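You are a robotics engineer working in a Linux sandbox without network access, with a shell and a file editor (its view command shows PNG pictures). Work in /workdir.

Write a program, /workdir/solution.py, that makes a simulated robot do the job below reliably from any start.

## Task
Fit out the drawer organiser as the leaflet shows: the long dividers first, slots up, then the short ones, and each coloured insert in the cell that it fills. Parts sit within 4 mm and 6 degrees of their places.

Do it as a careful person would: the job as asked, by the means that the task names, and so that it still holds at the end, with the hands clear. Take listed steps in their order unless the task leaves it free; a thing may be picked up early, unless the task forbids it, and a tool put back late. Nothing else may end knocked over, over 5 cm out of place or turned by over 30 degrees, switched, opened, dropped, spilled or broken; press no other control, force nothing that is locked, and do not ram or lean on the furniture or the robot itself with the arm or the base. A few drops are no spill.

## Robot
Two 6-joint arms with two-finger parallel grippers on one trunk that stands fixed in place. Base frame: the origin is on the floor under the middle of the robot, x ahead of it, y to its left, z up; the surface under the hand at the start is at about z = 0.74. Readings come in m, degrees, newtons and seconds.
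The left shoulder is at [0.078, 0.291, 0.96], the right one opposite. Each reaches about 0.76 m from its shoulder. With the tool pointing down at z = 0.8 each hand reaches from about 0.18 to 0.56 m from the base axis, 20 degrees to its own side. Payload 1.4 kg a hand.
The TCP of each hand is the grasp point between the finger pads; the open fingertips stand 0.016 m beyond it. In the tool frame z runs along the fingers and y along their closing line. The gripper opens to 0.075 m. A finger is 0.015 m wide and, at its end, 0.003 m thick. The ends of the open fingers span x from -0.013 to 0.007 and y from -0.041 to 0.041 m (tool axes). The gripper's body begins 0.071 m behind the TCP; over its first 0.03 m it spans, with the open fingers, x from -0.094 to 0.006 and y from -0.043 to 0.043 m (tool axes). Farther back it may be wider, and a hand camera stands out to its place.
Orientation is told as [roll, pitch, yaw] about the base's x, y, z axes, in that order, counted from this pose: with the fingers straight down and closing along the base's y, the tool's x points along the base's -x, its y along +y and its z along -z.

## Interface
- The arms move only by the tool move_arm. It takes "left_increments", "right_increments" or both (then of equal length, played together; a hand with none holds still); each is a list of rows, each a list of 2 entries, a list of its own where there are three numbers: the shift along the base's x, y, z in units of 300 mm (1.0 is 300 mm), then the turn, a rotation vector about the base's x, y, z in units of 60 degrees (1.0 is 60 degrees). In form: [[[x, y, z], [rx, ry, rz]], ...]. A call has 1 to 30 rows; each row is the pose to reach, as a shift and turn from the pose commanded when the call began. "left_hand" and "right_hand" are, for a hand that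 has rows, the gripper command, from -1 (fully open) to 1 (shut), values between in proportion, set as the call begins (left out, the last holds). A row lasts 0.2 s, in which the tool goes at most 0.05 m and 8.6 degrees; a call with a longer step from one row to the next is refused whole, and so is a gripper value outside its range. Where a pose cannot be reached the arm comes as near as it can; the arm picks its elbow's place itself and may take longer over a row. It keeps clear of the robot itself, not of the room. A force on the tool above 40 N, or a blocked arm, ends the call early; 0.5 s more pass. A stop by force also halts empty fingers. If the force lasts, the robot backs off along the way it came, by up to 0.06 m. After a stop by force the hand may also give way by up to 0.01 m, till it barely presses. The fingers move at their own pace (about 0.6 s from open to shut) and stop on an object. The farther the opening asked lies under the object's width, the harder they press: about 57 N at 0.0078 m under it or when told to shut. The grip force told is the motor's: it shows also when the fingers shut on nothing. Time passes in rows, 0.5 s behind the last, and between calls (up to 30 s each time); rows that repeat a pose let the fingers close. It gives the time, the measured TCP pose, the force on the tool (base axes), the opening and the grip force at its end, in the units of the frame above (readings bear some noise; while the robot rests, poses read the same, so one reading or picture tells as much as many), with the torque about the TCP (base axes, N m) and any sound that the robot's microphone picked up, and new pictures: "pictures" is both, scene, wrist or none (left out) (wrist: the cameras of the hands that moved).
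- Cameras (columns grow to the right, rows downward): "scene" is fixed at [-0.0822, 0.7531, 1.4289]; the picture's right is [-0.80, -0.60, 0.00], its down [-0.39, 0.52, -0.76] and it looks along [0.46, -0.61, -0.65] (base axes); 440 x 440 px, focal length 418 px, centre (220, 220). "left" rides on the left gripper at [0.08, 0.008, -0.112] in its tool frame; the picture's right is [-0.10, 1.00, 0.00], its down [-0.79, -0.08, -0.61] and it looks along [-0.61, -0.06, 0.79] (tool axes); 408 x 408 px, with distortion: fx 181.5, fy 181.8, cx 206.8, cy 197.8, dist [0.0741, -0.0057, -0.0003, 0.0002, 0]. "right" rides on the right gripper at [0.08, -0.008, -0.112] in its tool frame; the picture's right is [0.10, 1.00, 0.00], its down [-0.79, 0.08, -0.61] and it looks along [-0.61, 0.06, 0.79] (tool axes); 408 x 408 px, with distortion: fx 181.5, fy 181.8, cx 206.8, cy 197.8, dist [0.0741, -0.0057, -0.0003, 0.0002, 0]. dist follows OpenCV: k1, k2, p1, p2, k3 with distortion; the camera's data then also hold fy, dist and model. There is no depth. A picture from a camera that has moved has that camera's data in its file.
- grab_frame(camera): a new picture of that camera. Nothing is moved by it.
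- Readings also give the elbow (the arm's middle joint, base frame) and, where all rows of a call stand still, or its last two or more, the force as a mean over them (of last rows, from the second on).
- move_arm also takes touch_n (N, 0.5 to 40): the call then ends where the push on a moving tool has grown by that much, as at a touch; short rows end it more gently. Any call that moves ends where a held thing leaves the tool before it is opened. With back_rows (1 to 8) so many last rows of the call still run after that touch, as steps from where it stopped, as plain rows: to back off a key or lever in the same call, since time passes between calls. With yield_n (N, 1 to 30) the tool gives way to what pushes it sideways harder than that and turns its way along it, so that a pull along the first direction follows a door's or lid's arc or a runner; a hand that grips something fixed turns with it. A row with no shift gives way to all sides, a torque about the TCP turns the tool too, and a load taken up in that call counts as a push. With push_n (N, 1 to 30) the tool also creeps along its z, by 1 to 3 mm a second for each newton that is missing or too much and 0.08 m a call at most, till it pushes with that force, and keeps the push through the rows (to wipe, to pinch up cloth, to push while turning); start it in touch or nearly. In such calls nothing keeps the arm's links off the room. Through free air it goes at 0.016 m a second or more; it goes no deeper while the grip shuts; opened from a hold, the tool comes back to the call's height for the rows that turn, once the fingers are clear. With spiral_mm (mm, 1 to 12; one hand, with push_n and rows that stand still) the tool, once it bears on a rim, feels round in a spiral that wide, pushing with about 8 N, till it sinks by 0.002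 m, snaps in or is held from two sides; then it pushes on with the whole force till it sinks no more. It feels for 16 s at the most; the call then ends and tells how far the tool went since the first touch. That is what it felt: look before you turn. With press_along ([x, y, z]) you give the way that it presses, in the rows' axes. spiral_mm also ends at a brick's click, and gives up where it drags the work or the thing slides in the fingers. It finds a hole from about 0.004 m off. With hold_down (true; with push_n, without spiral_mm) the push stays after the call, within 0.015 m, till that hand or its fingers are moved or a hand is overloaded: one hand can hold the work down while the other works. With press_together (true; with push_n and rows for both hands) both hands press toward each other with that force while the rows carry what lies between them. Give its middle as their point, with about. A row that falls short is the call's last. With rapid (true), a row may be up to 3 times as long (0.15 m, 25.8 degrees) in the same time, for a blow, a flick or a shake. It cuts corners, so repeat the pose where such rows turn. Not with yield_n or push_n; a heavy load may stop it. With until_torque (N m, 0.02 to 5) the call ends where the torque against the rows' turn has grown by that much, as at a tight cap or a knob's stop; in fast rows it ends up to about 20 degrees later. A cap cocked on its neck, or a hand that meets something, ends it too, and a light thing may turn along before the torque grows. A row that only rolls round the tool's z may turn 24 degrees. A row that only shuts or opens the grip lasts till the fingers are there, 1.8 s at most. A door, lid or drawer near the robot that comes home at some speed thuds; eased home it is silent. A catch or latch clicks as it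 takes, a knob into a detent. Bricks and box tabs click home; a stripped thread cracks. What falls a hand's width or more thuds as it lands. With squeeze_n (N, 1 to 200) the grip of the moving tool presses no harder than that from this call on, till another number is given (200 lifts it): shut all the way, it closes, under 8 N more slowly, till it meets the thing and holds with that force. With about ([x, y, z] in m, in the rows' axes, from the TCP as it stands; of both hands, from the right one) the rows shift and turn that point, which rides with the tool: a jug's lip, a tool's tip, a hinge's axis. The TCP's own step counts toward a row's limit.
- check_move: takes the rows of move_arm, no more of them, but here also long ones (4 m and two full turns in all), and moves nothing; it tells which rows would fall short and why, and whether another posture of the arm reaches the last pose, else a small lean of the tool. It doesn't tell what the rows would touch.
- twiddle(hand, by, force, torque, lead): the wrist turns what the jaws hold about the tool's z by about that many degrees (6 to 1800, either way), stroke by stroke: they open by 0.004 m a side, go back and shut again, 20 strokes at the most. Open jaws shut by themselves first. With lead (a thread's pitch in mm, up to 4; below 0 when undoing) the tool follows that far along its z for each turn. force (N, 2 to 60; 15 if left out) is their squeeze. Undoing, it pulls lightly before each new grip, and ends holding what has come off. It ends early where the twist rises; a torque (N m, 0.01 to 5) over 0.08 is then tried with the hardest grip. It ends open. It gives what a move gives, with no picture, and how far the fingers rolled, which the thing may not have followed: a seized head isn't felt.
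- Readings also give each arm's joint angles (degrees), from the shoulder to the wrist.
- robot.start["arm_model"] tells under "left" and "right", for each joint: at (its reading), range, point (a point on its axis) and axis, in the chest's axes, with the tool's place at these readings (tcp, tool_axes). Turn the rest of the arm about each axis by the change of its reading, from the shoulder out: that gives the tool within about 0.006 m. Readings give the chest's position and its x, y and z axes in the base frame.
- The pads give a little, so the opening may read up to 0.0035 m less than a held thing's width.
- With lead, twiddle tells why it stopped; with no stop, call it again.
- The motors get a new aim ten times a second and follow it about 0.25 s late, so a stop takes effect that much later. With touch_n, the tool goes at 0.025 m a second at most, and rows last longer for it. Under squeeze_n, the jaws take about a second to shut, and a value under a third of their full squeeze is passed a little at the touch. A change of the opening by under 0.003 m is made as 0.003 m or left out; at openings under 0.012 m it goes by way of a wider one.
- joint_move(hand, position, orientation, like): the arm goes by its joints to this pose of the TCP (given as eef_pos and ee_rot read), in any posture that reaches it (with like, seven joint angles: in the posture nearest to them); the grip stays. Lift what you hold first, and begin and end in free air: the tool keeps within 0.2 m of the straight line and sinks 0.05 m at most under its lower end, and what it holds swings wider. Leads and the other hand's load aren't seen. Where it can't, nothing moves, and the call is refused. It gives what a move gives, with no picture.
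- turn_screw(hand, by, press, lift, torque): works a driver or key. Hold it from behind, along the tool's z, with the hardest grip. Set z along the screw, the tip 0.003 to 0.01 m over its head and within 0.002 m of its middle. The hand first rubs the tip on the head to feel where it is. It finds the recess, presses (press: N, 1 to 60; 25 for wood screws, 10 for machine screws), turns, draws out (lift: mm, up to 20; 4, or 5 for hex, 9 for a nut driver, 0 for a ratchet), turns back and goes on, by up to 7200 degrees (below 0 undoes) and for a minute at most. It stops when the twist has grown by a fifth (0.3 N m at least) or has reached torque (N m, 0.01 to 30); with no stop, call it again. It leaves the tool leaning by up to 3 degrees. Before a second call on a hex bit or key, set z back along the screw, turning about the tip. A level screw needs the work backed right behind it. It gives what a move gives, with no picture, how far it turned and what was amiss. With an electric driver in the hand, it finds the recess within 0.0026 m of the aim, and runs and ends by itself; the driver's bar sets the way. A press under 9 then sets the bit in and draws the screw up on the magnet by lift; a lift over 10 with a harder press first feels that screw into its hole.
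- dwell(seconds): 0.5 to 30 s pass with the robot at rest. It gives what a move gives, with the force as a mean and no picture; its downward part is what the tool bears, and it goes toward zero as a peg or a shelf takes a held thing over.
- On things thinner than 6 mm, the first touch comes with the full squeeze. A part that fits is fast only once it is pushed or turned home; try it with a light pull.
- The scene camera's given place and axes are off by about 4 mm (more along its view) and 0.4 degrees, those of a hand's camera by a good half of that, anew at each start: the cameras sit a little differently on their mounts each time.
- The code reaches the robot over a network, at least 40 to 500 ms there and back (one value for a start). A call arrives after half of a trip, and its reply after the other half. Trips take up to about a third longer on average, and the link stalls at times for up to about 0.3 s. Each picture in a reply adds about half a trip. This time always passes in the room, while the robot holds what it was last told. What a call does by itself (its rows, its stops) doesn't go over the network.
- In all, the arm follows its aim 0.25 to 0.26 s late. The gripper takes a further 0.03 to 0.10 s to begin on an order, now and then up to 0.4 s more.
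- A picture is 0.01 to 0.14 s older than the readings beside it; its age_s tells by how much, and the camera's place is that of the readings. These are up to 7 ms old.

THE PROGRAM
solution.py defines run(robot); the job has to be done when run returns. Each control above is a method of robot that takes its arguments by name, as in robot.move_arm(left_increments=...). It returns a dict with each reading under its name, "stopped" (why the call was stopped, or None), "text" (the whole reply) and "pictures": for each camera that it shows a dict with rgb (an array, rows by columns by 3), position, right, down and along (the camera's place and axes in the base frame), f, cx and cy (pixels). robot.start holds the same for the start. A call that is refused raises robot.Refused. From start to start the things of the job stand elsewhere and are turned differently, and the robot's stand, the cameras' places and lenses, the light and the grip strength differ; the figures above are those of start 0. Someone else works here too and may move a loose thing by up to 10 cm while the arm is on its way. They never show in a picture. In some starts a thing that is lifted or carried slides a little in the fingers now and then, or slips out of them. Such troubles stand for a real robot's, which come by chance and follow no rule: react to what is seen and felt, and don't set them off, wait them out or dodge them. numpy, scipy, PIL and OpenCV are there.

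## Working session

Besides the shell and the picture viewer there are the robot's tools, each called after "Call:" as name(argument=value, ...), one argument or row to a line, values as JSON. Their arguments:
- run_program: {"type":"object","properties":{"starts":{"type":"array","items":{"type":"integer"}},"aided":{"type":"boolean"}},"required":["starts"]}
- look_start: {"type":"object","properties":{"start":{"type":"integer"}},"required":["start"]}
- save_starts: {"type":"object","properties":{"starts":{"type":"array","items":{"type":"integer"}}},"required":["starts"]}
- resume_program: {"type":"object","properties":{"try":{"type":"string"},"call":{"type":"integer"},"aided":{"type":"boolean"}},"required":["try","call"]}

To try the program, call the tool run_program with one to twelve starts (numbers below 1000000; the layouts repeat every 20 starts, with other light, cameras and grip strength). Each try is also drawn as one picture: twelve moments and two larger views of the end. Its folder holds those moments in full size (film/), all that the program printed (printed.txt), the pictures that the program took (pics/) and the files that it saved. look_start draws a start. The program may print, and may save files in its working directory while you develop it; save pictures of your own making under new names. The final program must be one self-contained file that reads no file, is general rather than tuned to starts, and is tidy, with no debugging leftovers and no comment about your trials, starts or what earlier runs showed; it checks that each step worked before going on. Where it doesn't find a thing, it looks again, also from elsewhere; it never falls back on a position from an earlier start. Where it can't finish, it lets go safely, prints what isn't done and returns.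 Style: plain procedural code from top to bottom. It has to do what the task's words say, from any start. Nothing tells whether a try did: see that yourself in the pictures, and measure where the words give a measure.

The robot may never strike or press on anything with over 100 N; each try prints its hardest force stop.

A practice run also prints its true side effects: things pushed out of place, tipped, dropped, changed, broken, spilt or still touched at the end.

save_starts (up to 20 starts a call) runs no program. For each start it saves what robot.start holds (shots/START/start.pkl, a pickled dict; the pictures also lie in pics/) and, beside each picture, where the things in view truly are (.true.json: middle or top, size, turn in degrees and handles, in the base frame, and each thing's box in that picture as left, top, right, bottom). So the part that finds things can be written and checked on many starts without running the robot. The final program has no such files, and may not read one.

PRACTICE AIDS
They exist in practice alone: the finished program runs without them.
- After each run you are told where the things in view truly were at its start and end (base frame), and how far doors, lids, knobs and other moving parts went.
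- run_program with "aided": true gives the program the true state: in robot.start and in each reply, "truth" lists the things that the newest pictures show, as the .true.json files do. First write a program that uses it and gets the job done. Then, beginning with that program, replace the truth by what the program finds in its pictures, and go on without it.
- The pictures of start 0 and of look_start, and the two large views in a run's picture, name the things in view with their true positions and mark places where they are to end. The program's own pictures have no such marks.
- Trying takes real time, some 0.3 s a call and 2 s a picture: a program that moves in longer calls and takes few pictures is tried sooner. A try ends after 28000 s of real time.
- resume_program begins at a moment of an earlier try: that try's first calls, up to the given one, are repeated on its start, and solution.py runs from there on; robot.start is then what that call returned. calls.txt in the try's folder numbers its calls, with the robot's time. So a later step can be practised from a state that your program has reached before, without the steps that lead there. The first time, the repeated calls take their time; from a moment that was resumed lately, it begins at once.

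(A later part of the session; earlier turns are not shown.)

```bash
cd /workdir && cat src/d_vision.py src/e_body.py
```

```text
# ---------------------------------------------------------------- pictures

FINGER = np.array([(0.008, -0.001, 0.018), (0.008, 0.004, 0.018), (-0.014, 0.004, 0.018), (-0.014, -0.001, 0.018),
                   (0.007, 0.028, -0.066), (0.007, -0.001, -0.066), (-0.06, -0.001, -0.066), (-0.06, 0.028, -0.066)])
CREASE = 0.25
PALM = np.array([(x, y, z) for x in (0.008, -0.094) for y in (-0.055, 0.055) for z in (-0.064, -0.105)])


def ramp(value, low, high):
    return np.clip((value - low) / (high - low), 0, 1)


def project(lens, points):
    """Pixels for points in the camera's frame."""
    flat = points[..., :2] / np.maximum(points[..., 2:], 1e-3)
    k1, k2, p1, p2 = lens["dist"][:4]
    x, y = flat[..., 0], flat[..., 1]
    r2 = np.minimum(x * x + y * y, 6)
    gain = 1 + k1 * r2 + k2 * r2 * r2
    return np.stack([(x * gain + 2 * p1 * x * y + p2 * (r2 + 2 * x * x)) * lens["f"] + lens["cx"] - 0.5,
                     (y * gain + 2 * p2 * x * y + p1 * (r2 + 2 * y * y)) * lens["fy"] + lens["cy"] - 0.5], -1)


def pick_pixels(image, pixels, mode=cv2.INTER_LINEAR):
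    """The image at a two-dimensional array of pixels; zero outside."""
    pixels = np.clip(pixels, -50, 1000).astype(np.float32)
    return cv2.remap(image, pixels[..., 0], pixels[..., 1], mode)


def free_pixels(w, hand, opening):
    """One where the camera is not looking at its own gripper."""
    arm = w.arms[hand]
    free = np.ones(arm.lens["rgb"].shape[:2], np.float32)
    finger = FINGER + [0, opening / 2, 0]
    for part in (finger, finger * [1, -1, 1], PALM):
        pixels = project(arm.lens, carry(invert(arm.mount), part))
        cv2.fillConvexPoly(free, cv2.convexHull(np.round(pixels).astype(np.int32)), 0)
    free[int(0.72 * len(free)):] = 0
    free[0] = free[:, 0] = free[:, -1] = 0
    return cv2.erode(free, np.ones((5, 5)))


def make_view(w, hand, picture):
    """Balance a picture on the grey of the gripper and sort its pixels by colour."""
    rgb = picture["rgb"].astype(np.float32)
    grey = rgb[350:400, 180:240].mean((0, 1))
    rgb *= grey.mean() / grey
    soft = np.log(cv2.GaussianBlur(rgb, (0, 0), 0.8) + 8)
    warm, deep = soft[..., 0] - soft[..., 1], soft[..., 1] - soft[..., 2]
    colours = {"red": ramp(warm - 0.5 * deep, 0.35, 0.6), "green": ramp(-warm + 0.5 * deep, 0.25, 0.45) * ramp(-warm, 0.05, 0.2),
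               "blue": ramp(-deep, 0.15, 0.35), "yellow": ramp(deep - 2 * warm, 0.3, 0.55) * ramp(-warm, 0.1, -0.02)}
    plastic = np.maximum.reduce(list(colours.values()))
    colours["wood"] = ramp(warm + deep, 0.16, 0.3) * ramp(warm, 0.02, 0.08) * (1 - plastic)
    return SimpleNamespace(hand=hand, lens=picture, rgb=cv2.GaussianBlur(rgb, (0, 0), 0.5), colours=colours,
                           free=free_pixels(w, hand, w.arms[hand].opening), camera=camera_pose(w, hand))


def first_hit(origin, rays, shape):
    """How far each ray goes till it meets the shape (all in the shape's frame)."""
    def entries(boxes, directions):
        steps = (boxes[None] - origin) / np.where(directions == 0, 1e-9, directions)[:, None, None]
        near, far = steps.min(2).max(2), steps.max(2).min(2)
        return np.where((near < far) & (far > 0), near, np.inf).min(1)
    distance = entries(shape.bounds[None], rays)
    close = np.isfinite(distance)
    distance[close] = entries(shape.boxes, rays[close])
    return distance


def hidden(points, centres, radii):
    """Which points lie behind a ball, all in the camera's frame."""
    distance = length(points)[..., None]
    ahead = points / distance @ np.swapaxes(centres, -1, -2)
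    return ((length(centres)[..., None, :] ** 2 - ahead ** 2 < radii ** 2) & (ahead > 0) & (ahead - radii < distance)).any(-1)


def visible_edges(w, view, group, pose):
    """The edge points of a group of things that the camera can see, with the group's first at this pose."""
    back = invert(pose_of(w, group[0]))
    frames = [back @ pose_of(w, thing) for thing in group]
    points = np.vstack([carry(frame, thing.shape.points) for frame, thing in zip(frames, group)])
    tangents = np.vstack([thing.shape.tangents @ frame[:3, :3].T for frame, thing in zip(frames, group)])
    weights = np.concatenate([thing.shape.weights for thing in group])
    edge = np.concatenate([thing.shape.edge + 200 * i for i, thing in enumerate(group)])
    bulges = np.vstack([thing.shape.bulges @ frame[:3, :3].T for frame, thing in zip(frames, group)])
    across = np.cross(points - invert(pose)[:3, 3], tangents)
    across *= (length(bulges) * np.sign((across * bulges).sum(1)) / (length(across) + 1e-12))[:, None]
    points += np.where(((across * bulges).sum(1) > 0.68 * length(bulges) ** 2)[:, None], across, bulges)
    seen = carry(pose, points)
    pixels = project(view.lens, seen)
    keep = np.flatnonzero((seen[:, 2] > 0.03) & (pick_pixels(view.free, pixels[None])[0] > 0.99))
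    distance = length(seen)
    rays = seen / distance[:, None]

    camera = camera_pose(w, view.hand)
    own = [(pose @ frame, thing.shape) for frame, thing in zip(frames, group)]
    others = [(invert(camera) @ pose_of(w, thing), thing.shape) for thing in w.things
              if is_found(thing) and not any(thing is member for member in group)]

    def reach(solids, directions):
        return np.min([first_hit(invert(at)[:3, 3], directions @ at[:3, :3], shape) for at, shape in solids], 0)

    keep = keep[reach(own + others, rays[keep]) > distance[keep] - 0.0015]
    centres, radii = arm_balls(w, OTHER[view.hand], w.arms[OTHER[view.hand]].q, w.arms[OTHER[view.hand]].opening)
    keep = keep[~hidden(seen[keep], carry(invert(camera), centres), radii)]

    along = project(view.lens, carry(pose, points[keep] + 1e-4 * tangents[keep])) - pixels[keep]
    normals = along[:, ::-1] * [1, -1] / (length(along)[:, None] + 1e-12)
    sideways = np.cross(rays[keep], tangents[keep] @ pose[:3, :3].T)
    sideways *= (np.sign(((project(view.lens, seen[keep] + 1e-4 * sideways) - pixels[keep]) * normals).sum(1))
                 / (length(sideways) + 1e-12))[:, None]
    beside = np.stack([reach(own, rays[keep] + side * 0.008 * sideways) for side in (-1, 1)], 1)
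    faint = (beside.max(1) < distance[keep] + 0.012) & (group[0].name in INSERTS)
    return SimpleNamespace(points=points[keep], normals=normals, edge=edge[keep], solid=np.isfinite(beside),
                           weights=weights[keep] * np.minimum(1, length(along) * 20) * np.where(faint, CREASE, 1),
                           colour=np.array([thing.shape.colour for thing in group])[edge[keep] // 200])


def edge_slopes(view, edges, pose):
    """Where the edge points lie in the picture, and how far a twist of the thing moves them across their edges."""
    pixels = project(view.lens, carry(pose @ from_twist(np.vstack([np.zeros(6), 1e-5 * np.eye(6)])), edges.points))
    return pixels[0], ((pixels[1:] - pixels[0]) * edges.normals).sum(-1).T / 1e-5


def edge_profiles(view, edges, pixels, reach):
    """Across each edge point, in half pixels: the contrast, and how well an edge there would suit the model."""
    offsets = np.arange(-2 * reach - 4, 2 * reach + 5) / 2
    line = pixels[:, None] + offsets[None, :, None] * edges.normals[:, None]
    along = (edges.normals[:, ::-1] * [1, -1])[:, None]
    rgb = sum(pick_pixels(view.rgb, line + step * along, cv2.INTER_CUBIC) for step in (-1, 0, 1)) / 3
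    contrast = length(rgb[:, 2:] - rgb[:, :-2])
    light = rgb[:, 2:-2].mean(2) + 40
    contrast, peak = contrast[:, 1:-1], (contrast[:, 1:-1] >= contrast[:, :-2]) & (contrast[:, 1:-1] > contrast[:, 2:])
    own = np.zeros(line.shape[:2], np.float32)
    for colour in set(edges.colour):
        own[edges.colour == colour] = pick_pixels(view.colours[colour], line[edges.colour == colour])
    sides = np.stack([own[:, :-6], own[:, 6:]], -1)
    solid = edges.solid[:, None]
    inside = (sides * solid).sum(-1) / np.maximum(solid.sum(-1), 1) + ~solid.any(-1)
    outside = ((1 - sides) * ~solid).sum(-1) / np.maximum((~solid).sum(-1), 1)
    strength = (contrast / light) ** 2
    suit = (peak * strength / (strength + 0.07 ** 2) * (pick_pixels(view.free, line[:, 2:-2]) > 0.99))[:, 1:-1]
    return contrast, suit * np.minimum(1, 0.1 + 1.3 * inside), 1 + outside


def search_twist(w, slopes, scores, reach, centre, cov, prior):
    """The twist that lays most edge points on edges, by drawing ever closer around the best draws."""
    rows = np.arange(len(slopes))
    for _ in range(7):
        draws = centre + w.random.standard_normal((900, 6)) @ np.linalg.cholesky(cov + 1e-14 * np.eye(6)).T
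        offsets = 2 * draws @ slopes.T
        blur = max(1.0, 0.3 * np.median(offsets.std(0)))
        soft = gaussian_filter1d(maximum_filter1d(scores, 2 * int(blur) + 1, axis=1), blur, axis=1)
        index = np.clip(np.round(offsets).astype(int) + 2 * reach + 1, 0, scores.shape[1] - 1)
        total = soft[rows, index].sum(1) - prior(draws)
        best = draws[np.argsort(-total)[:60]]
        centre, cov = best.mean(0), 1.3 * np.cov(best.T) + 0.03 * cov
    return centre


def expect(w, hand, thing):
    """The pose in which a camera should see a thing, and its covariance."""
    pose, slopes = sight(w, hand, thing)
    return pose, slopes @ w.cov @ slopes.T + doubt_about(spread(0.02, 0.005))


def match_edges(w, view, group, start, cov):
    """Lay a group's edges on the picture, near this pose from the camera; None if too little is in view."""
    certainty = np.linalg.inv(cov)
    pose = start

    for scale in (1.3, 0.5):
        edges = visible_edges(w, view, group, pose)
        if edges.weights.sum() < 8:
            return None
        pixels, slopes = edge_slopes(view, edges, pose)
        doubt = scale * np.percentile(np.sqrt(((slopes @ cov) * slopes).sum(1)), 80)
        if doubt < 0.6:
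            break
        reach = int(min(3 * doubt + 3, 45))
        _, suit, bonus = edge_profiles(view, edges, pixels, reach)
        chosen = w.random.permutation(len(pixels))[:500]
        weights = edges.weights[chosen] * min(60, edges.weights.sum()) / edges.weights[chosen].sum()
        gone = to_twist(invert(start) @ pose)
        pose = pose @ from_twist(search_twist(
            w, slopes[chosen], (suit * bonus)[chosen] * weights[:, None], reach, np.zeros(6), scale ** 2 * cov,
            lambda draws: 0.5 * (((draws + gone) @ certainty) * (draws + gone)).sum(1)))

    for width in (1.5, 1.0, 0.8):
        if width >= 1:
            edges = visible_edges(w, view, group, pose)
        if edges.weights.sum() < 8:
            return None
        pixels, slopes = edge_slopes(view, edges, pose)
        contrast, suit, bonus = edge_profiles(view, edges, pixels, 3)
        offsets = (np.arange(suit.shape[1]) - suit.shape[1] // 2) / 2
        rows, best = np.arange(len(suit)), (suit * bonus * np.exp(-0.5 * (offsets / width) ** 2)).argmax(1)
        before, top, after = (contrast[rows, best + k] for k in range(3))
        found = offsets[best] + np.clip(0.25 * (before - after) / np.minimum(before - 2 * top + after, -1e-6), -0.25, 0.25)
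        trust = edges.weights * suit[rows, best]
        on_edge = np.bincount(edges.edge, trust)[edges.edge]
        variance = 0.25 ** 2 + 0.5 * on_edge * (0.15 ** 2 + (0.00012 * length(slopes[:, :3])) ** 2)
        gone, step = to_twist(invert(start) @ pose), np.zeros(6)
        for _ in range(4):
            weights = trust / variance / (1 + ((found - slopes @ step) / (0.5 * width)) ** 2) ** 2
            information = slopes.T @ (slopes * weights[:, None])
            step = np.linalg.solve(information + certainty, slopes.T @ (weights * found) - certainty @ gone)
        pose = pose @ from_twist(step)

    misses = found - slopes @ step
    gone = gone + step
    score = (trust * np.exp(-0.5 * (misses / 0.6) ** 2)).sum()
    return SimpleNamespace(pose=pose, information=information, pull=slopes.T @ (weights * misses), score=score,
                           quality=score / edges.weights.sum(), merit=score - 0.25 * edges.weights.sum(),
                           surprise=gone @ certainty @ gone,
                           edges=edges, misses=misses, trust=trust)


# ---------------------------------------------------------------- keeping clear

# Balls (x, y, z, radius in mm) that cover a finger, the rest of the hand, and the links behind it.
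FINGER_BALLS = np.array([(-8, 2, 11, 5), (2, 2, 11, 5), (-12, 3, -2, 7), (0, 3, -2, 7), (-22, 6, -20, 10), (-4, 6, -20, 10),
                         (-33, 9, -38, 12), (-7, 9, -38, 12), (-47, 13, -56, 15), (-9, 13, -56, 15),
                         (-82, 11, -76, 15)]) / 1000
HAND_BALLS = np.array([(x, y, -88, 22) for x in (-76, -44, -12) for y in (-28, 28)]
                      + [(-44, 0, -120, 38), (-44, 0, -165, 45), (10, 0, -130, 14), (35, 0, -128, 12), (58, 0, -126, 12),
                         (86, 0, -122, 27)]) / 1000
LINK_BALLS = {1: np.array([(0, 0, z, 52) for z in (0, 90, 175)]) / 1000,
              2: np.array([(0, 0, 0, 55), (45, 0, 50, 52), (105, 0, 60, 42), (160, 0, 60, 40), (205, 0, 60, 40),
                           (245, 0, 60, 48)]) / 1000,
              3: np.array([(35, 0, -30, 38), (55, 0, -74, 42)]) / 1000}
READY = 0.026


def hand_balls(opening):
    finger = FINGER_BALLS + [0, opening / 2, 0, 0]
    return np.vstack([finger, finger * [1, -1, 1, 1], HAND_BALLS])


def arm_balls(w, hand, q, opening, truly=True):
    """Centres and radii for an arm whose motors stand at q, truly or as the robot reckons: the hand's, then the links'."""
    errors = w.mean[w.arms[hand].slot] * truly
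    frames = [foot_error(hand, errors) @ frame for frame in links(hand, q + joint_errors(hand, q, errors))]
    sets = {6: hand_balls(opening), **LINK_BALLS}
    return (np.concatenate([carry(frames[k], balls[:, :3]) for k, balls in sets.items()], -2),
            np.concatenate([balls[:, 3] for balls in sets.values()]))


def ball_gap(first, second):
    """The narrowest gap between two sets of balls."""
    (a, a_radii), (b, b_radii) = first, second
    squares = (a * a).sum(-1)[..., :, None] + (b * b).sum(-1)[..., None, :] - 2 * a @ np.swapaxes(b, -1, -2)
    return (np.sqrt(np.maximum(squares, 0)) - a_radii[:, None] - b_radii).min((-1, -2))


def box_gap(balls, solids):
    """The narrowest gap between balls and solids, each a pose with boxes; no more than 0.05 m is told."""
    centres, radii = balls[0], np.broadcast_to(balls[1], balls[0].shape[:-1])
    gaps = np.full(radii.shape, 0.05)
    for pose, boxes in solids:
        local = (centres - pose[:3, 3]) @ pose[:3, :3]
        near = (np.maximum(boxes[:, 0].min(0) - local, local - boxes[:, 1].max(0)).max(-1) < radii + gaps)
        beyond = np.maximum(boxes[:, 0] - local[near][:, None], local[near][:, None] - boxes[:, 1])
        distance = length(np.maximum(beyond, 0)) + np.minimum(beyond.max(-1), 0)
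        gaps[near] = np.minimum(gaps[near], distance.min(-1) - radii[near])
    return gaps.min(-1)


def surroundings(w, but=()):
    """The furniture and every thing that has been found, as solids."""
    return w.furniture + [(pose_of(w, thing), thing.shape.hull) for thing in w.things
                          if is_found(thing) and not any(thing is other for other in but)]


def part_balls(part, poses):
    return carry(poses, part.shape.skin), np.full(len(part.shape.skin), 0.003)


def clearance(w, hand, q, opening=None):
    """How near an arm, with what it holds, comes to anything when its motors stand at q."""
    arm, other = w.arms[hand], w.arms[OTHER[hand]]
    load = children(w, hand)
    centres, radii = arm_balls(w, hand, q, arm.opening if opening is None else opening)
    count = len(hand_balls(0))
    upper_arm = centres[..., count:count + len(LINK_BALLS[1]), :], radii[count:count + len(LINK_BALLS[1])]
    groups = [(centres[..., :count, :], radii[:count])]
    groups += [part_balls(part, true_pose(hand, q, w.mean[arm.slot]) @ within(w, part, hand)) for part in load]
    gaps = [ball_gap(balls, upper_arm) for balls in groups]
    groups.append((centres[..., count + 1:, :], radii[count + 1:]))
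    solids, other_arm = surroundings(w, but=load), arm_balls(w, OTHER[hand], other.q, other.opening)
    return np.min(gaps + [np.minimum(box_gap(balls, solids), ball_gap(balls, other_arm)) for balls in groups], 0)


def find_path(w, hand, goal, margin=0.025):
    """Joint angles to pass on a clear way to the goal, or None."""
    start = w.arms[hand].q
    at_ends = np.minimum(clearance(w, hand, np.array([start, goal])) - 0.002, margin)

    def is_clear(a, b):
        steps = np.linspace(a, b, 2 + int(np.abs(b - a).max() / 2.5))
        from_ends = np.abs(steps[:, None] - [start, goal]).max(-1)
        needed = np.minimum(margin, (at_ends + 0.0006 * np.maximum(from_ends - 4, 0)).min(1))
        return (clearance(w, hand, steps) >= needed).all()

    if is_clear(start, goal):
        return [goal]
    vias = np.vstack([start + w.random.uniform(0, 1, (300, 1)) * (goal - start) + w.random.normal(0, scale, (300, 6))
                      for scale in (8, 16, 32)] + [HOME + w.random.normal(0, 15, (100, 6))])
    vias = vias[room_in_joints(vias) > 5]
    vias = vias[clearance(w, hand, vias) > margin]
    vias = vias[np.argsort(length(vias - start) + length(vias - goal))]
    from_start, to_goal = [], []
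    for via in np.vstack([vias[:30], vias[30::6]]):
        if is_clear(start, via):
            from_start.append(via)
            if is_clear(via, goal):
                return [via, goal]
        elif is_clear(via, goal):
            to_goal.append(via)
    pairs = sorted(((a, b) for a in from_start[:12] for b in to_goal[:12]), key=lambda pair: length(pair[0] - pair[1]))
    return next(([a, b, goal] for a, b in pairs if is_clear(a, b)), None)
```

```bash
cd /workdir && cat src/f_motion.py src/g_find.py
```

```text
# ---------------------------------------------------------------- moving

TIPS = np.array([(0, 0, 0.016), (0.02, 0, 0), (-0.02, 0, 0)])


def note(w, reply, mover):
    """Take in a reply's readings; the noise on those of an arm that stood still is left out."""
    for hand in HANDS:
        arm, pose = w.arms[hand], reading_pose(reply, hand)
        arm.opening = reply[hand + "_opening"]
        change = to_twist(invert(tool_pose(hand, arm.q)) @ pose)
        if hand == mover or length(change[:3]) > 0.002 or length(change[3:]) > np.radians(0.5):
            note_joints(w, hand, joints_of(reply, hand))


def in_rows(hand, aims, pace):
    """Cut a path of joint angles into rows that begin and end gently."""
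    fine = np.vstack([np.linspace(a, b, 40) for a, b in zip(aims, aims[1:])])
    poses = tool_pose(hand, fine)
    steps = to_twist(invert(poses[:-1]) @ poses[1:])
    cost = np.maximum.reduce([length(steps[:, :3]) / 0.04, np.degrees(length(steps[:, 3:])) / 7,
                              np.abs(np.diff(fine, axis=0)).max(1) / 8])
    gone = np.r_[0, np.cumsum(cost + 1e-9)] / pace
    count = int(np.ceil(gone[-1] + min(1.5, 2 * gone[-1])))
    speeds = np.minimum(1, 0.4 * np.minimum(np.arange(count) + 1.5, count - np.arange(count)))
    marks = gone[-1] * np.cumsum(speeds) / speeds.sum()
    return np.stack([np.interp(marks, gone, joint) for joint in fine.T], -1)


def play(w, hand, aims, **options):
    """Command these joint angles row by row; returns why the robot cut the move short, if it did."""
    arm = w.arms[hand]
    aims = np.vstack([np.linspace(arm.aim, aims[0], 2 + int(np.abs(aims[0] - arm.aim).max() / 2.5))[1:-1], aims])
    for first in range(0, len(aims), 22):
        before, poses = tool_pose(hand, arm.aim), tool_pose(hand, aims[first:first + 22])
        shifts = (poses[:, :3, 3] - before[:3, 3]) / 0.3
        turns = np.degrees(to_twist(poses @ invert(before))[:, 3:]) / 60
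        reply = w.robot.move_arm(**{hand + "_increments": np.stack([shifts, turns], 1).tolist()}, **options)
        stop = reply["stopped"] or ("out of reach" if "out of reach" in reply["text"] else None)
        arm.aim = joints_of(reply, hand) if stop else aims[first:first + 22][-1]
        note(w, reply, hand)
        if stop:
            return stop
    return None


def follow(w, hand, path, pace=1.0):
    """Take the joints along a path; each joint's command leads it by as much as friction holds it back."""
    arm = w.arms[hand]
    at = arm.q + arm.slack
    rows = in_rows(hand, [at, *path], pace)
    away = np.abs(rows - at) > STILL
    way = np.sign(rows - at)[away.argmax(0), range(6)] * away.any(0)
    idle, aims = np.clip(arm.aim - at, *arm.leads), []
    for row in [at] * 2 * (pace < 1) + list(rows):
        way = np.where(np.abs(row - at) > STILL, np.sign(row - at), way)
        at = np.where(np.sign(row - at) == way, row, at)
        aims.append(at + np.select([way < 0, way > 0], arm.leads, idle))
    stop = play(w, hand, np.array(aims))
    if stop:
        if "left the tool" not in stop:
            shun(w, hand)
        raise Trouble(f"the {hand} arm was stopped: {stop}")


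def shun(w, hand):
    """From now on, plans keep away from the posture in which this arm stands."""
    w.arms[hand].shunned = np.vstack([w.arms[hand].shunned, w.arms[hand].q])
    w.tables.clear()


def motors(w, hand, pose):
    return motors_for(hand, pose, w.mean[w.arms[hand].slot])


def travel(w, hand, goal):
    """Go to these joint angles by a clear way; the other arm makes room if it has to."""
    if room_in_joints(goal) < 0:
        raise Trouble(f"the {hand} arm cannot reach")
    other = w.arms[OTHER[hand]]
    crowded = ball_gap(arm_balls(w, hand, goal, READY), arm_balls(w, OTHER[hand], other.q, other.opening)) < 0.06
    path = find_path(w, hand, goal)
    if (crowded or path is None or clearance(w, hand, goal) < 0) and not children(w, OTHER[hand]):
        follow(w, OTHER[hand], find_path(w, OTHER[hand], HOME) or [other.q])
        path = find_path(w, hand, goal)
    if path is None:
        raise Trouble(f"no clear way for the {hand} arm")
    follow(w, hand, path)


def glide(w, hand, pose, pace=0.5):
    """Take the tool straight to a pose."""
    start = pose_of(w, hand)
    path = motors(w, hand, start @ from_twist(np.linspace(0, 1, 7)[1:, None] * to_twist(invert(start) @ pose)))
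    if room_in_joints(path).min() < -2:
        raise Trouble(f"the {hand} arm cannot reach")
    follow(w, hand, path, pace)


def nudge(w, hand, pose, pace=0.1):
    """Glide through free air, and learn from the miss how far each joint's command has to lead."""
    arm, goal = w.arms[hand], motors(w, hand, pose)
    step = goal - arm.q - arm.slack
    glide(w, hand, pose, pace)
    arm.leads += 0.5 * (goal - arm.q - arm.slack) * [step < -STILL, step > STILL]
    arm.leads = np.sort(np.clip(arm.leads, LEADS - 1, LEADS + 1), 0)


def settle(w, hand, pose, tolerance, tries):
    """Nudge the tool till its fingertips are where this pose puts them."""
    for _ in range(tries):
        if tip_miss(pose_of(w, hand), pose) < tolerance:
            break
        nudge(w, hand, pose, pace=0.25)


def tip_miss(pose, goal):
    return length(carry(pose, TIPS) - carry(goal, TIPS)).max()


def set_jaws(w, hand, opening):
    """Open the jaws this wide, or shut them with 0."""
    play(w, hand, np.array([w.arms[hand].aim] * 2), **{hand + "_hand": 1 - 2 * opening / 0.075})


def relax(w, hand):
    """The arm stays where it is, but no longer pushes."""
    arm = w.arms[hand]
    play(w, hand, np.array([arm.q + arm.slack] * 2))


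# ---------------------------------------------------------------- finding things

PLAN_STEP = 0.004
PLAN = np.stack(np.meshgrid(np.arange(0.1, 0.9, PLAN_STEP), np.arange(-0.8, 0.8, PLAN_STEP), indexing="ij"), -1)


def floor_plan(view, colour, heights):
    """Over the table: 1 where a block of this colour may stand, -1 where none can, 0 where the picture doesn't tell."""
    in_front = sum(view.colours[other] for other in INSERTS if other != colour)
    verdict, plans = view.free * np.clip(2 * view.colours[colour] - 1 + 0.8 * in_front, -1, 1), []
    for z in heights:
        seen = carry(invert(view.camera), np.dstack([PLAN, np.full(PLAN.shape[:2], z)]))
        pixels = project(view.lens, seen)
        plans.append((seen[..., 2] > 0.03) * pick_pixels(verdict, pixels))
    return np.min(plans, 0).astype(np.float32)


def guesses(view, shape, count):
    """The likeliest poses for a shape that stands on the table, by its colour alone."""
    low, high = shape.bounds
    plan = floor_plan(view, shape.colour, (TABLE + 0.008, TABLE + max(0.008, high[2] - low[2] - 0.002)))
    rim = 0.012
    reach = int((length(high[:2]) + 2 * rim) / PLAN_STEP)
    cells = np.stack(np.meshgrid(*[np.arange(-reach, reach + 1) * PLAN_STEP] * 2, indexing="ij"), -1)
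    yaws = np.arange(0, 180, 3 if high[:2].max() > 0.1 else 7.5)
    scores = []
    for yaw in yaws:
        beyond = (np.abs(cells @ turn("z", yaw)[:2, :2]) - high[:2]).max(-1)
        inside, around = ramp(-beyond, -0.002, 0.002), (beyond > 0.002) & (beyond < rim)
        kernel = inside / inside.sum() - 0.3 * around / around.sum()
        scores.append(cv2.filter2D(plan, -1, kernel.astype(np.float32), borderType=cv2.BORDER_CONSTANT))
    best, which, poses = np.max(scores, 0), np.argmax(scores, 0), []
    while len(poses) < count and best.max() > 0.45:
        cell = np.unravel_index(best.argmax(), best.shape)
        poses.append(shift(*PLAN[cell], TABLE - low[2]) @ turn("z", yaws[which[cell]]))
        best[length(PLAN - PLAN[cell]) < max(0.02, high[:2].min())] = 0
    return poses


def locate(w, view, thing):
    """Search the whole picture for a thing that stands on the table, and place it anew if it is there."""
    before, best = (thing.pose, thing.parent, w.mean.copy(), w.cov.copy()), None
    group, big = [thing] + children(w, thing), thing.name not in INSERTS
    others = surroundings(w, but=group)[len(w.furniture):]
    anywhere = doubt_about(spread([50, 50, 0.01], [0.01, 0.01, 15]) if big else spread([50, 50, 8], [8, 8, 15]))
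    for guess in guesses(view, thing.shape, 3):
        for pose in [guess, guess @ turn("z", 180)] if big else [guess]:
            put(w, thing, pose, anywhere)
            start, cov = expect(w, view.hand, thing)
            cov = np.linalg.inv(np.linalg.inv(cov) + np.diag(spread(8, [2, 2, 3] if big else 6) ** -2))
            match = match_edges(w, view, group, start, cov) if box_gap(part_balls(thing, pose), others) > -0.005 else None
            if match and match.quality > 0.42 and (best is None or match.merit > best[0].merit):
                best = match, pose
    thing.pose, thing.parent, w.mean, w.cov = before
    if best:
        put(w, thing, best[1], anywhere)
        learn(w, view.hand, thing, best[0])
    return best is not None


def leeway(w, thing):
    """How far a thing may have been nudged, or may have slid in the fingers."""
    if is_held(thing):
        return doubt_about(spread([6, 0.5, 8], [0.5, 5, 0.5]), invert(within(w, thing, thing.parent)))
    if thing.name in ("case", "rack"):
        return doubt_about(spread([6, 6, 0], [0, 0, 2]))
    return doubt_about(spread(4, 3))


def recognise(w, view, thing, suspect=False, but=None):
    """Learn from a thing's edges: True if it is seen about where it should be, False if not, None if it is out of view."""
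    if not is_found(thing):
        return None
    group = [thing] + [child for child in children(w, thing) if child is not but and child.name not in INSERTS]
    start, cov = expect(w, view.hand, thing)
    match = match_edges(w, view, group, start, cov)
    if match is None:
        return None
    plain = match.edges.weights.sum() > 25
    if plain and (suspect or match.quality < 0.5):
        wide = match_edges(w, view, group, start, cov + leeway(w, thing))
        if wide and wide.quality > 0.42 and wide.merit > match.merit + 2 + 0.05 * match.score:
            loosen(w, thing, leeway(w, thing))
            match = wide
    if match.quality < (0.2 if thing.parent == view.hand else 0.35):
        return False if plain else None
    learn(w, view.hand, thing, match)
    return True


def keep_track(w, view, thing, **options):
    """Recognise a thing; one that stands on the table and is not at its place is looked for in the whole picture."""
    seen = recognise(w, view, thing, **options)
    if seen is False and thing.parent is None and locate(w, view, thing):
        thing.votes = 0
        return True
    return seen


def check_direction(w, view, thing):
    """The case and the dividers are almost alike from both ends: keep the way round that the pictures favour."""
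    start, cov = expect(w, view.hand, thing)
    matches = [match_edges(w, view, [thing], pose, cov) for pose in (start, start @ turn("z", 180))]
    if all(matches):
        thing.votes += matches[0].score * (1 - matches[1].quality / matches[0].quality) if matches[0].quality > 0.35 else 0
    if thing.votes < -2:
        thing.votes, flip = -thing.votes, np.ones(len(w.mean))
        flip[thing.slot] = [-1, -1, 1, -1, -1, 1]
        thing.pose, w.mean, w.cov = thing.pose @ turn("z", 180), w.mean * flip, w.cov * np.outer(flip, flip)


def snap(w, hand):
    w.arms[hand].visited.append(w.arms[hand].q)
    return make_view(w, hand, w.robot.grab_frame(camera=hand)["pictures"][hand])


def view_worth(w, hand, q, thing):
    """How much pictures from these joint angles would tell about a thing's pose."""
    arm, other = w.arms[hand], w.arms[OTHER[hand]]
    chosen = w.random.permutation(len(thing.shape.points))[:70]
    points, tangents = thing.shape.points[chosen], thing.shape.tangents[chosen]
    poses = invert(true_pose(hand, q, w.mean[arm.slot]) @ arm.mount) @ pose_of(w, thing)
    seen = carry(poses, points)
    distance = length(seen)
    weights = (seen[..., 2] > 0.05) * pick_pixels(cv2.erode(free_pixels(w, hand, arm.opening), np.ones((21, 21))), project(arm.lens, seen))
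    centres, radii = arm_balls(w, OTHER[hand], other.q, other.opening)
    centres = carry(poses @ invert(pose_of(w, thing)), centres)
    weights *= ~hidden(seen, centres, radii) * thing.shape.weights[chosen]
    across = np.cross(seen @ poses[:, :3, :3] / distance[..., None], tangents)
    slopes = np.concatenate([across, np.cross(points, across)], -1) * spread(2, 1) / (distance[..., None] + 0.1) / 0.006
    information = np.swapaxes(slopes * weights[..., None], 1, 2) @ slopes
    return np.linalg.slogdet(np.eye(6) + information)[1] + 12 * weights.sum(1) / thing.shape.weights[chosen].sum()


def go_and_see(w, hand, things, keep_off=None, nearest=0.13):
    """Take a camera to a new place from which it sees these things well, the first above all."""
    arm, draw = w.arms[hand], lambda low, high: w.random.uniform(low, high, 6000)
    poses = turn("z", draw(-180, 180)) @ turn("y", draw(-55, 15)) @ turn("x", draw(-35, 35)) @ DOWN
    rays = np.stack([draw(-0.4, 0.4), draw(-0.7, -0.2), draw(1, 1)], -1)
    targets = carry(arm.mount, rays * (draw(nearest, 0.45) / length(rays))[:, None])
    poses[:, :3, 3] = pose_of(w, things[0])[:3, 3] - (poses[:, :3, :3] @ targets[..., None])[..., 0]
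    steep = -(poses[:, :3, :3] @ (rays @ arm.mount[:3, :3].T)[..., None])[:, 2, 0] / length(rays) > (0.25 if is_held(things[0]) else 0.6)
    q = motors(w, hand, poses[steep & (poses[:, 2, 3] > TABLE + 0.1)])
    q = q[room_in_joints(q) > 8][:700]
    q = q[clearance(w, hand, q) > 0.03]
    if keep_off is not None:
        q = q[ball_gap(arm_balls(w, hand, q, arm.opening), arm_balls(w, OTHER[hand], keep_off, 0.03)) > 0.03]
    if len(q):
        worth = sum(view_worth(w, hand, q, thing) / (1 + 2 * i) for i, thing in enumerate(things)) - 0.01 * length(q - arm.q)
        worth -= sum(3 * np.exp(-(length(q - before) / 50) ** 2) for before in arm.visited[-5:])
        for goal in q[np.argsort(-worth)[:6]]:
            path = find_path(w, hand, goal)
            if path:
                follow(w, hand, path)
                return snap(w, hand)
    return None


LOOKOUTS = ((0.36, 0.30, 0, -15), (0.36, 0.10, -20, -15), (0.50, 0.36, 0, -25), (0.28, 0.32, 0, -5), (0.42, 0.25, 60, -15),
            (0.34, 0.46, 20, -15), (0.42, 0.25, -70, -15), (0.42, 0.0, -50, -15), (0.30, 0.05, -70, -5), (0.45, 0.5, -30, -20))


def lookouts(w, hand):
    """Pictures from one place after another, high above the table."""
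    for x, y, yaw, pitch in LOOKOUTS:
        goal = motors(w, hand, shift(x, SIDE[hand] * y, 0.975) @ turn("z", SIDE[hand] * yaw) @ turn("y", pitch) @ DOWN)
        path = find_path(w, hand, goal) if room_in_joints(goal) > 3 and clearance(w, hand, goal) > 0.02 else None
        if path:
            follow(w, hand, path)
            yield snap(w, hand)


def search(w, hands, wanted):
    """Look over the table till these things are found."""
    for hand in hands:
        if all(is_found(thing) for thing in wanted):
            return
        for view in lookouts(w, hand):
            for thing in (w.case, w.rack):
                recognise(w, view, thing)
            for thing in wanted:
                if not is_found(thing):
                    locate(w, view, thing)
            if all(is_found(thing) for thing in wanted):
                break
        travel(w, hand, HOME)
    if not all(is_found(thing) for thing in wanted):
        raise Trouble("not found: " + ", ".join(thing.name for thing in wanted if not is_found(thing)))


def survey(w):
    """Find every thing, and learn the arms' errors from several views of the rack and the case."""
    for hand in HANDS:
        set_jaws(w, hand, READY)
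        travel(w, hand, HOME)
    search(w, HANDS, [w.rack, w.case])
    corners = carry(pose_of(w, w.case), np.c_[CORNERS * CASE["outer"], [0] * 4] / 1000)
    w.furniture.append((shift(corners[:, 0].max(), corners[:, 1].mean(), TABLE) @ turn("y", 33), np.array([LEAFLET])))
    search(w, HANDS[::-1], w.inserts)
    for hand, targets in (("left", [w.rack] * 3 + [w.case] * 2), ("right", [w.case] * 3)):
        for target in targets:
            view = go_and_see(w, hand, [target])
            for thing in [w.case, w.rack] + w.inserts:
                if view and keep_track(w, view, thing) and thing is target:
                    for part in children(w, thing) or [thing]:
                        check_direction(w, view, part)
        travel(w, hand, HOME)
```

```bash
cd /workdir && cat src/h_plan.py src/i_work.py
```

```text
# ---------------------------------------------------------------- choosing grips

BACK_OFF = shift(z=-0.045)
LIFT = shift(z=0.078)
TILTS = (-48, -40, -32, -24, -14, 0, 14, 26)
HANDOVER_COST = 4
PULLS = (0, 0.03, 0.04, 0.05, 0.06, 0.08, 0.1, 0.125, 0.15)


def grips_on(part):
    """Tool poses in a part's frame that pinch its top edge."""
    if part.name in INSERTS:
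        half = np.array(INSERTS[part.name][0]) / 1000 - INSERT["wall"] / 2000
        spots = [turn("z", 90 * wall) @ shift(along * (half[wall % 2] - 0.014), half[1 - wall % 2], INSERT["height"] / 1000 - 0.002)
                 for wall in range(4) for along in (-0.8, 0, 0.8)]
    elif part.name == "case":
        half = np.add(CASE["outer"], CASE["inner"]) / 2000
        spots = [turn("z", 90 * wall) @ shift(along / 1000, half[1 - wall % 2], CASE["top"] / 1000 - 0.008)
                 for wall in range(4) for along in range(-75, 76, 15)]
    else:
        slots = SHORT_PLACES if part.name == "long" else ()
        spots = [shift(along / 1000, 0, DIVIDER["height"] / 1000 - 0.016) for along in range(-150, 151, 15)
                 if abs(along) < DIVIDER[part.name] - 15 and all(abs(along - slot) > 12 for slot in slots)]
    grips = np.array([spot @ turn("z", flip) @ turn("y", tilt) @ DOWN for spot in spots for flip in (0, 180) for tilt in TILTS])
    balls = hand_balls(READY)
    return grips[box_gap((carry(grips, balls[:, :3]), balls[:, 3]), [(np.eye(4), part.shape.hull)]) > 0.003]


def grip_cost(grips):
    """Grips near the middle and without much lean are the surest."""
    return (grips[..., 0, 3] ** 2 + grips[..., 1, 3] ** 2) / 0.075 ** 2 + (lean(grips @ DOWN) / 45) ** 2


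def effort(w, hand, poses, solids, opening=READY, least=0.0):
    """A cost for having the tool at each pose; endless where it can't be there."""
    q = motors(w, hand, poses)
    room, cost = room_in_joints(q), np.full(poses.shape[:-2], np.inf)
    centres, radii = arm_balls(w, hand, q[room > 1], opening)
    count = len(hand_balls(0))
    upper_arm = centres[:, count:count + len(LINK_BALLS[1])], radii[count:count + len(LINK_BALLS[1])]
    gap = np.minimum(box_gap((np.delete(centres, count, 1), np.delete(radii, count)), solids),
                     ball_gap((centres[:, :count], radii[:count]), upper_arm))
    cost[room > 1] = np.where(gap > least, 3 * np.exp((6 - room[room > 1]) / 4) + 6 * np.exp((least - gap) / 0.002), np.inf)
    cost[room > 1] += 8 * np.exp(-(length(q[room > 1][:, None] - w.arms[hand].shunned) / 12) ** 2).sum(1)
    return cost


def pick_costs(w, hand, part, grips):
    poses, solids = pose_of(w, part) @ grips, surroundings(w, but=[part])
    return np.max([effort(w, hand, at, solids) for at in (poses @ BACK_OFF, poses, LIFT @ poses)], 0)


def place_costs(w, hand, part, grips, goal):
    poses, solids = shift(z=0.005 * (part.name in INSERTS)) @ goal @ grips, surroundings(w, but=[part])
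    cost = np.max([effort(w, hand, at, solids, 0.016) for at in (LIFT @ poses, poses, poses @ BACK_OFF)], 0)
    return cost + grip_cost(grips)


def meeting_places(w):
    """Poses in front of the robot at which a part may change hands."""
    def draw(low, high):
        return w.random.uniform(low, high, 200)
    return (shift(draw(0.3, 0.46), draw(-0.1, 0.1), draw(0.88, 0.95)) @ turn("z", draw(-180, 180))
            @ turn("y", draw(-1, 1) ** 3 * 30) @ turn("x", draw(-1, 1) ** 3 * 30))


def hold_costs(w, hand, part, places, grips):
    solids = w.furniture + [(shift(z=0.08), np.array([TABLE_TOP]))]
    poses = places[:, None] @ grips
    cost = np.maximum(effort(w, hand, poses, solids, least=0.01), effort(w, hand, poses @ BACK_OFF, solids, least=0.01))
    return np.where(box_gap(part_balls(part, places), solids)[:, None] > 0.015, cost, np.inf).astype(np.float32)


def pair_costs(first, second):
    """A cost for two hands to hold one part at once, and to come and go."""
    balls = hand_balls(READY)

    def gaps(a, b):
        return np.array([ball_gap((carry(grip, balls[:, :3]), balls[:, 3]), (carry(b, balls[:, :3]), balls[:, 3])) for grip in a])
    gap = np.min([gaps(first, second), gaps(first @ BACK_OFF, second), gaps(first, second @ BACK_OFF)], 0)
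    return np.where(gap > 0.008, 2 * np.exp((0.008 - gap) / 0.008), np.inf).astype(np.float32)


def handover_table(w, part):
    if part.name not in w.tables:
        grips, places = grips_on(part), meeting_places(w)
        w.tables[part.name] = SimpleNamespace(grips=grips, places=places, pairs=pair_costs(grips, grips),
                                              hold={hand: hold_costs(w, hand, part, places, grips) for hand in HANDS})
    return w.tables[part.name]


def costs_to_go(w, part, goal):
    """For each hand and grip, the least cost to bring the part to its goal with up to two handovers."""
    table = handover_table(w, part)
    direct = {hand: place_costs(w, hand, part, table.grips, goal) for hand in HANDS}
    costs = direct
    for _ in range(2):
        takers = {hand: (table.hold[hand] + costs[hand] + 0.3 * grip_cost(table.grips)).astype(np.float32) for hand in HANDS}
        passed = {hand: np.min([hold + (table.pairs + taker).min(1) for hold, taker in zip(table.hold[hand], takers[OTHER[hand]])], 0)
                  for hand in HANDS}
        costs = {hand: np.minimum(direct[hand], passed[hand] + HANDOVER_COST) for hand in HANDS}
    return costs


def plan_pick(w, part, to_go):
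    """The cost, the hand and the grip for the best way to take a part up."""
    grips = handover_table(w, part).grips
    costs = np.array([pick_costs(w, hand, part, grips) + 0.5 * grip_cost(grips) + to_go[hand] for hand in HANDS])
    hand, grip = np.unravel_index(costs.argmin(), costs.shape)
    return costs.min(), HANDS[hand], grips[grip]


def plan_handover(w, part, to_go, limit):
    """A place and the other hand's grip for passing a held part on at less than this cost, or None."""
    table, giver, taker = handover_table(w, part), part.parent, OTHER[part.parent]
    grip = invert(within(w, part, giver))[None]
    costs = (hold_costs(w, giver, part, table.places, grip) + pair_costs(grip, table.grips)
             + table.hold[taker] + to_go[taker] + 0.3 * grip_cost(table.grips) + HANDOVER_COST)
    for index in np.argsort(costs, axis=None)[:1500]:
        place, taken = np.unravel_index(index, costs.shape)
        if not costs[place, taken] < limit:
            break
        both = table.places[place] @ np.array([[grip[0], table.grips[taken]]] * 3)
        both[1, 0], both[2, 1] = both[1, 0] @ BACK_OFF, both[2, 1] @ BACK_OFF
        if all(ball_gap(arm_balls(w, giver, motors(w, giver, both[:, 0]), READY, truly),
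                        arm_balls(w, taker, motors(w, taker, both[:, 1]), READY, truly)).min() > 0.008 for truly in (True, False)):
            return table.places[place], table.grips[taken]
    return None


def plan_drag(w, step):
    """The cost, the hand and the grip for the best way to drag the case by this much."""
    grips, before = grips_on(w.case), pose_of(w, w.case)
    after, riders = shift(*step) @ before, [w.case] + children(w, w.case)
    off_line = length(np.cross(grips[:, :3, 3] * [1, 1, 0] @ before[:3, :3].T, step / length(step)))
    solids = surroundings(w, but=riders) + [(after @ within(w, part, w.case), part.shape.hull) for part in riders[1:]]
    costs = np.array([pick_costs(w, hand, w.case, grips) + (off_line / 0.03) ** 2 + (lean(grips @ DOWN) / 30) ** 2
                      + sum(effort(w, hand, at, solids) for at in (after @ grips, after @ grips @ BACK_OFF)) for hand in HANDS])
    hand, grip = np.unravel_index(costs.argmin(), costs.shape)
    return costs.min(), HANDS[hand], grips[grip]


def plan_pull(w, seats):
    """How far the case has to come toward the robot for the hands to reach all these seats."""
    home, worst = w.case.pose, []
    for pull in PULLS:
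        w.case.pose = shift(-pull) @ home
        worst.append(max(min(place_costs(w, hand, part, handover_table(w, part).grips, pose_of(w, w.case) @ seat.goals[0]).min()
                             for hand in HANDS for part in w.kinds[seat.kind][:1]) for seat in seats))
        if worst[-1] < (1.7 if pull else 4):
            break
    w.case.pose = home
    return PULLS[np.argmin(worst)]


# ---------------------------------------------------------------- handling the parts

DEPTH = (CASE["top"] - CASE["floor"]) / 1000
NARROW = 0.016


def thickness(part):
    if part.name == "case":
        return (CASE["outer"][0] - CASE["inner"][0]) / 1000
    return (INSERT["wall"] if part.name in INSERTS else 2 * DIVIDER["thickness"]) / 1000


def corners(part):
    """The four lower corners of a part, then the four upper ones."""
    return np.array([(*corner, z) for z in part.shape.bounds[:, 2] for corner in CORNERS * part.shape.bounds[1, :2]])


def lose(w, part):
    put(w, part, None, np.zeros((6, 6)))
    raise Trouble(f"the {part.name} part is not where it should be")


def grips_it(w, hand, part):
    return 0.4 * thickness(part) < w.arms[hand].opening < thickness(part) + 0.003


def check_hold(w, part):
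    if not grips_it(w, part.parent, part):
        lose(w, part)


def study(w, view, part, suspect=False):
    """Learn from the things that stand still, then see whether the part is where it should be."""
    for thing in (w.case, w.rack):
        if thing is not part:
            keep_track(w, view, thing, but=part)
    return keep_track(w, view, part, suspect=suspect or is_held(part) and part.parent != view.hand)


def take(w, hand, part, grip):
    """Shut a hand on a part."""
    set_jaws(w, hand, READY)
    for _ in range(4):
        aim = pose_of(w, part) @ grip
        travel(w, hand, motors(w, hand, aim @ BACK_OFF))
        if not study(w, snap(w, hand), part, suspect=True) and not is_held(part):
            lose(w, part)
        if tip_miss(pose_of(w, part) @ grip, aim) < 0.005:
            break
    settle(w, hand, pose_of(w, part) @ grip @ shift(z=-0.032), 0.004, tries=4)
    for _ in range(3):
        settle(w, hand, pose_of(w, part) @ grip, 0.002, tries=3)
        study(w, snap(w, hand), part)
        if tip_miss(pose_of(w, hand), pose_of(w, part) @ grip) < 0.0035:
            break
    else:
        shun(w, hand)
        raise Trouble(f"the {hand} hand does not get to the {part.name} part")
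    set_jaws(w, hand, 0)
    if not grips_it(w, hand, part):
        shun(w, hand)
        raise Trouble(f"the {hand} hand missed the {part.name} part")


def now_held(w, hand, part, grip):
    """The pads have turned the part flat between them; along them it is where it was seen."""
    slid = to_twist(invert(grip) @ invert(within(w, part, hand))) * [1, 0, 1, 0, 1, 0]
    grip = grip @ from_twist(slid)
    put(w, part, invert(grip), doubt_about(spread([1.5, 0.8, 1.5], [0.7, 1, 0.7]), grip), hand)


def let_go(w, hand, opening=NARROW):
    relax(w, hand)
    set_jaws(w, hand, opening)
    w.arms[hand].leads = LEADS.copy()
    glide(w, hand, pose_of(w, hand) @ BACK_OFF)


def pick(w, hand, part, grip):
    take(w, hand, part, grip)
    above = LIFT @ pose_of(w, hand)
    now_held(w, hand, part, grip)
    glide(w, hand, above)
    check_hold(w, part)
    study(w, snap(w, hand), part)


def inspect(w, part, keep_off=None):
    """The other hand looks at a held part from the side."""
    things = [part] if keep_off is None else [part, w.case]
    for _ in range(3):
        view = go_and_see(w, OTHER[part.parent], things, keep_off)
        check_hold(w, part)
        if view and study(w, view, part):
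            if part.name not in INSERTS:
                check_direction(w, view, part)
            return True
    return False


def hand_over(w, part, place, grip):
    giver, taker = part.parent, OTHER[part.parent]
    travel(w, giver, motors(w, giver, place @ invert(within(w, part, giver))))
    inspect(w, part)
    study(w, snap(w, giver), part)
    take(w, taker, part, grip)
    now_held(w, taker, part, grip)
    let_go(w, giver, READY)
    check_hold(w, part)


def lower(w, part, goal):
    """Set a held part into its seat in the case."""
    hand, feet = part.parent, corners(part)[:4]
    bottom, near_enough = (0.002, 0.008) if part.name in INSERTS else (-0.002, 0.003)

    def tool(height):
        return shift(z=height) @ pose_of(w, w.case) @ goal @ invert(within(w, part, hand))

    def offsets():
        return carry(invert(goal) @ within(w, part, w.case), feet) - feet

    def look():
        check_hold(w, part)
        for eye in eyes:
            study(w, snap(w, eye), part)

    def lined_up(tolerance):
        for heights in ((0.021, 0.014), (0.009, 0.004)):
            for height in heights:
                nudge(w, hand, tool(DEPTH + height))
            look()
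        return (np.abs(offsets()[:, :2]) < np.add(tolerance, 0.001 if part.name in INSERTS else [0.0005, 0])).all()

    def goes_in():
        glide(w, hand, shift(z=DEPTH - 0.01 - offsets()[:, 2].mean()) @ pose_of(w, hand), pace=0.1)
        look()
        if offsets()[:, 2].max() > DEPTH - 0.003:
            return False
        for extra in (0, 0.006, 0.014):
            glide(w, hand, tool(bottom - extra), pace=0.2)
            if offsets()[:, 2].max() < near_enough:
                break
        look()
        return offsets()[:, 2].max() < near_enough + 0.001

    travel(w, hand, motors(w, hand, tool(LIFT[2, 3])))
    for attempt in range(8):
        if attempt % 2 == 0:
            eyes = [hand, OTHER[hand]] if inspect(w, part, keep_off=motors(w, hand, tool(0))) else [hand]
        if lined_up(0.0014 + 0.0002 * attempt) and goes_in():
            break
        glide(w, hand, shift(z=LIFT[2, 3] - offsets()[:, 2].mean()) @ pose_of(w, hand), pace=0.3)
    else:
        shun(w, hand)
        raise Trouble(f"the {part.name} part does not go in")
    put(w, part, goal, doubt_about(spread(1, 1) if part.name in INSERTS else spread([0.6, 0.25, 0.2], [0.4, 0.1, 0.1])), w.case)
    loosen(w, w.case, 0.05 * leeway(w, w.case))
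    let_go(w, hand)
    study(w, snap(w, eyes[-1]), part, suspect=True)


def bring(w, part, goal):
    """Take a part from where it is to this pose in the case."""
    to_go = costs_to_go(w, part, pose_of(w, w.case) @ goal)
    if not is_held(part):
        cost, hand, grip = plan_pick(w, part, to_go)
        if not np.isfinite(cost):
            raise Trouble(f"no way to take the {part.name} part")
        pick(w, hand, part, grip)
    if part.name not in INSERTS and part.votes < 5:
        inspect(w, part)
    for _ in range(4):
        direct = place_costs(w, part.parent, part, invert(within(w, part, part.parent))[None], pose_of(w, w.case) @ goal)[0]
        handover = plan_handover(w, part, to_go, direct)
        if handover:
            hand_over(w, part, *handover)
        elif np.isfinite(direct):
            return lower(w, part, goal)
        else:
            break
    raise Trouble(f"no way to bring the {part.name} part to its place")


def drag_case(w, pull):
    """Pinch a wall of the case and slide it toward the robot, or away from it."""
    cost, hand, grip = plan_drag(w, np.array([-pull, 0, 0]))
    if not np.isfinite(cost):
        raise Trouble("no way to take hold of the case")
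    take(w, hand, w.case, grip)
    arm, start = w.arms[hand], pose_of(w, hand)
    goal, extra = motors(w, hand, shift(-pull) @ start), np.zeros(6)
    for _ in range(6):
        follow(w, hand, [goal + extra], pace=0.2)
        gone = pose_of(w, hand)[:3, 3] - start[:3, 3]
        if abs(gone[0] + pull) < 0.004 or abs(gone[0]) > abs(pull):
            break
        extra = np.clip(extra + 0.7 * (goal - arm.q), -5, 5)
    w.pulled -= gone[0]
    w.case.pose = shift(*gone[:2]) @ w.case.pose
    loosen(w, w.case, leeway(w, w.case))
    let_go(w, hand, READY)
    study(w, snap(w, hand), w.case)
    for _ in range(2):
        view = go_and_see(w, hand, [w.case])
        if view:
            study(w, view, w.case)
    travel(w, hand, HOME)


# ---------------------------------------------------------------- the job

def occupant(w, seat):
    """The part that sits in a seat, or None."""
    for part in w.kinds[seat.kind]:
        if part.parent is w.case and is_found(part):
            at = carry(within(w, part, w.case), corners(part))
            if any(np.abs(at - carry(goal, corners(part))).max() < 0.004 for goal in seat.goals):
                return part
    return None


def choose(w, open_seats):
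    """The part and the pose for the first of these seats, so that the others can be filled easily too."""
    seats = [seat for seat in open_seats if seat.kind == open_seats[0].kind]
    parts = [part for part in w.kinds[seats[0].kind] if not any(part is occupant(w, seat) for seat in w.seats)]
    parts = [part for part in parts if is_held(part)] or parts
    if is_held(parts[0]):
        return parts[0], seats[0].goals[0]
    to_go = [[costs_to_go(w, parts[0], pose_of(w, w.case) @ goal) for goal in seat.goals] for seat in seats]
    costs = np.minimum([[[plan_pick(w, part, way)[0] for way in ways] for part in parts] for ways in to_go], 100)
    first = linear_sum_assignment(costs.min(2))[1][0]
    return parts[first], seats[0].goals[costs[0, first].argmin()]


def recover(w):
    """After a mishap: take the hands clear, and find again what is lost."""
    for hand in sorted(HANDS, key=lambda hand: len(children(w, hand))):
        for part in children(w, hand):
            if not grips_it(w, hand, part):
                put(w, part, None, np.zeros((6, 6)))
        for part in children(w, hand):
            rise = TABLE + 0.085 - carry(pose_of(w, part), corners(part))[:, 2].min()
            if rise > 0:
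                glide(w, hand, shift(z=rise) @ pose_of(w, hand))
        if not children(w, hand):
            set_jaws(w, hand, READY)
            if clearance(w, hand, w.arms[hand].q) < 0.02:
                glide(w, hand, pose_of(w, hand) @ BACK_OFF)
            travel(w, hand, HOME)
    for part in w.things:
        if not is_found(part):
            find_again(w, part)


def find_again(w, part):
    if part.name in ("long", "short"):
        y = RACK_ROWS[[part is other for other in w.dividers].index(True)][1]
        put(w, part, shift(0, y / 1000, (RACK["top"] + DIVIDER["height"]) / 1000), doubt_about(spread([8, 0.5, 0.1], [1, 0.05, 0.2])), w.rack)
        part.votes = 0
        for _ in range(2):
            view = go_and_see(w, "left", [part])
            if not (view and study(w, view, part, suspect=True)):
                lose(w, part)
            check_direction(w, view, part)
    else:
        search(w, HANDS, [part])


def next_step(w):
    """Fill the first open seat; False if there is none."""
    open_seats = [seat for seat in w.seats if occupant(w, seat) is None]
    if not open_seats:
        return False
    pull = plan_pull(w, open_seats)
    if pull and not any(is_held(part) for part in w.things):
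        drag_case(w, pull)
    bring(w, *choose(w, open_seats))
    return True


def run(robot):
    w = new_world(robot)
    survey(w)
    for _ in range(20):
        try:
            if not next_step(w):
                break
        except Trouble as trouble:
            print(trouble)
            recover(w)
    if w.pulled > 0.04:
        drag_case(w, 0.03 - w.pulled)
    for hand in HANDS:
        travel(w, hand, HOME)
    print([occupant(w, seat) is not None for seat in w.seats])
```

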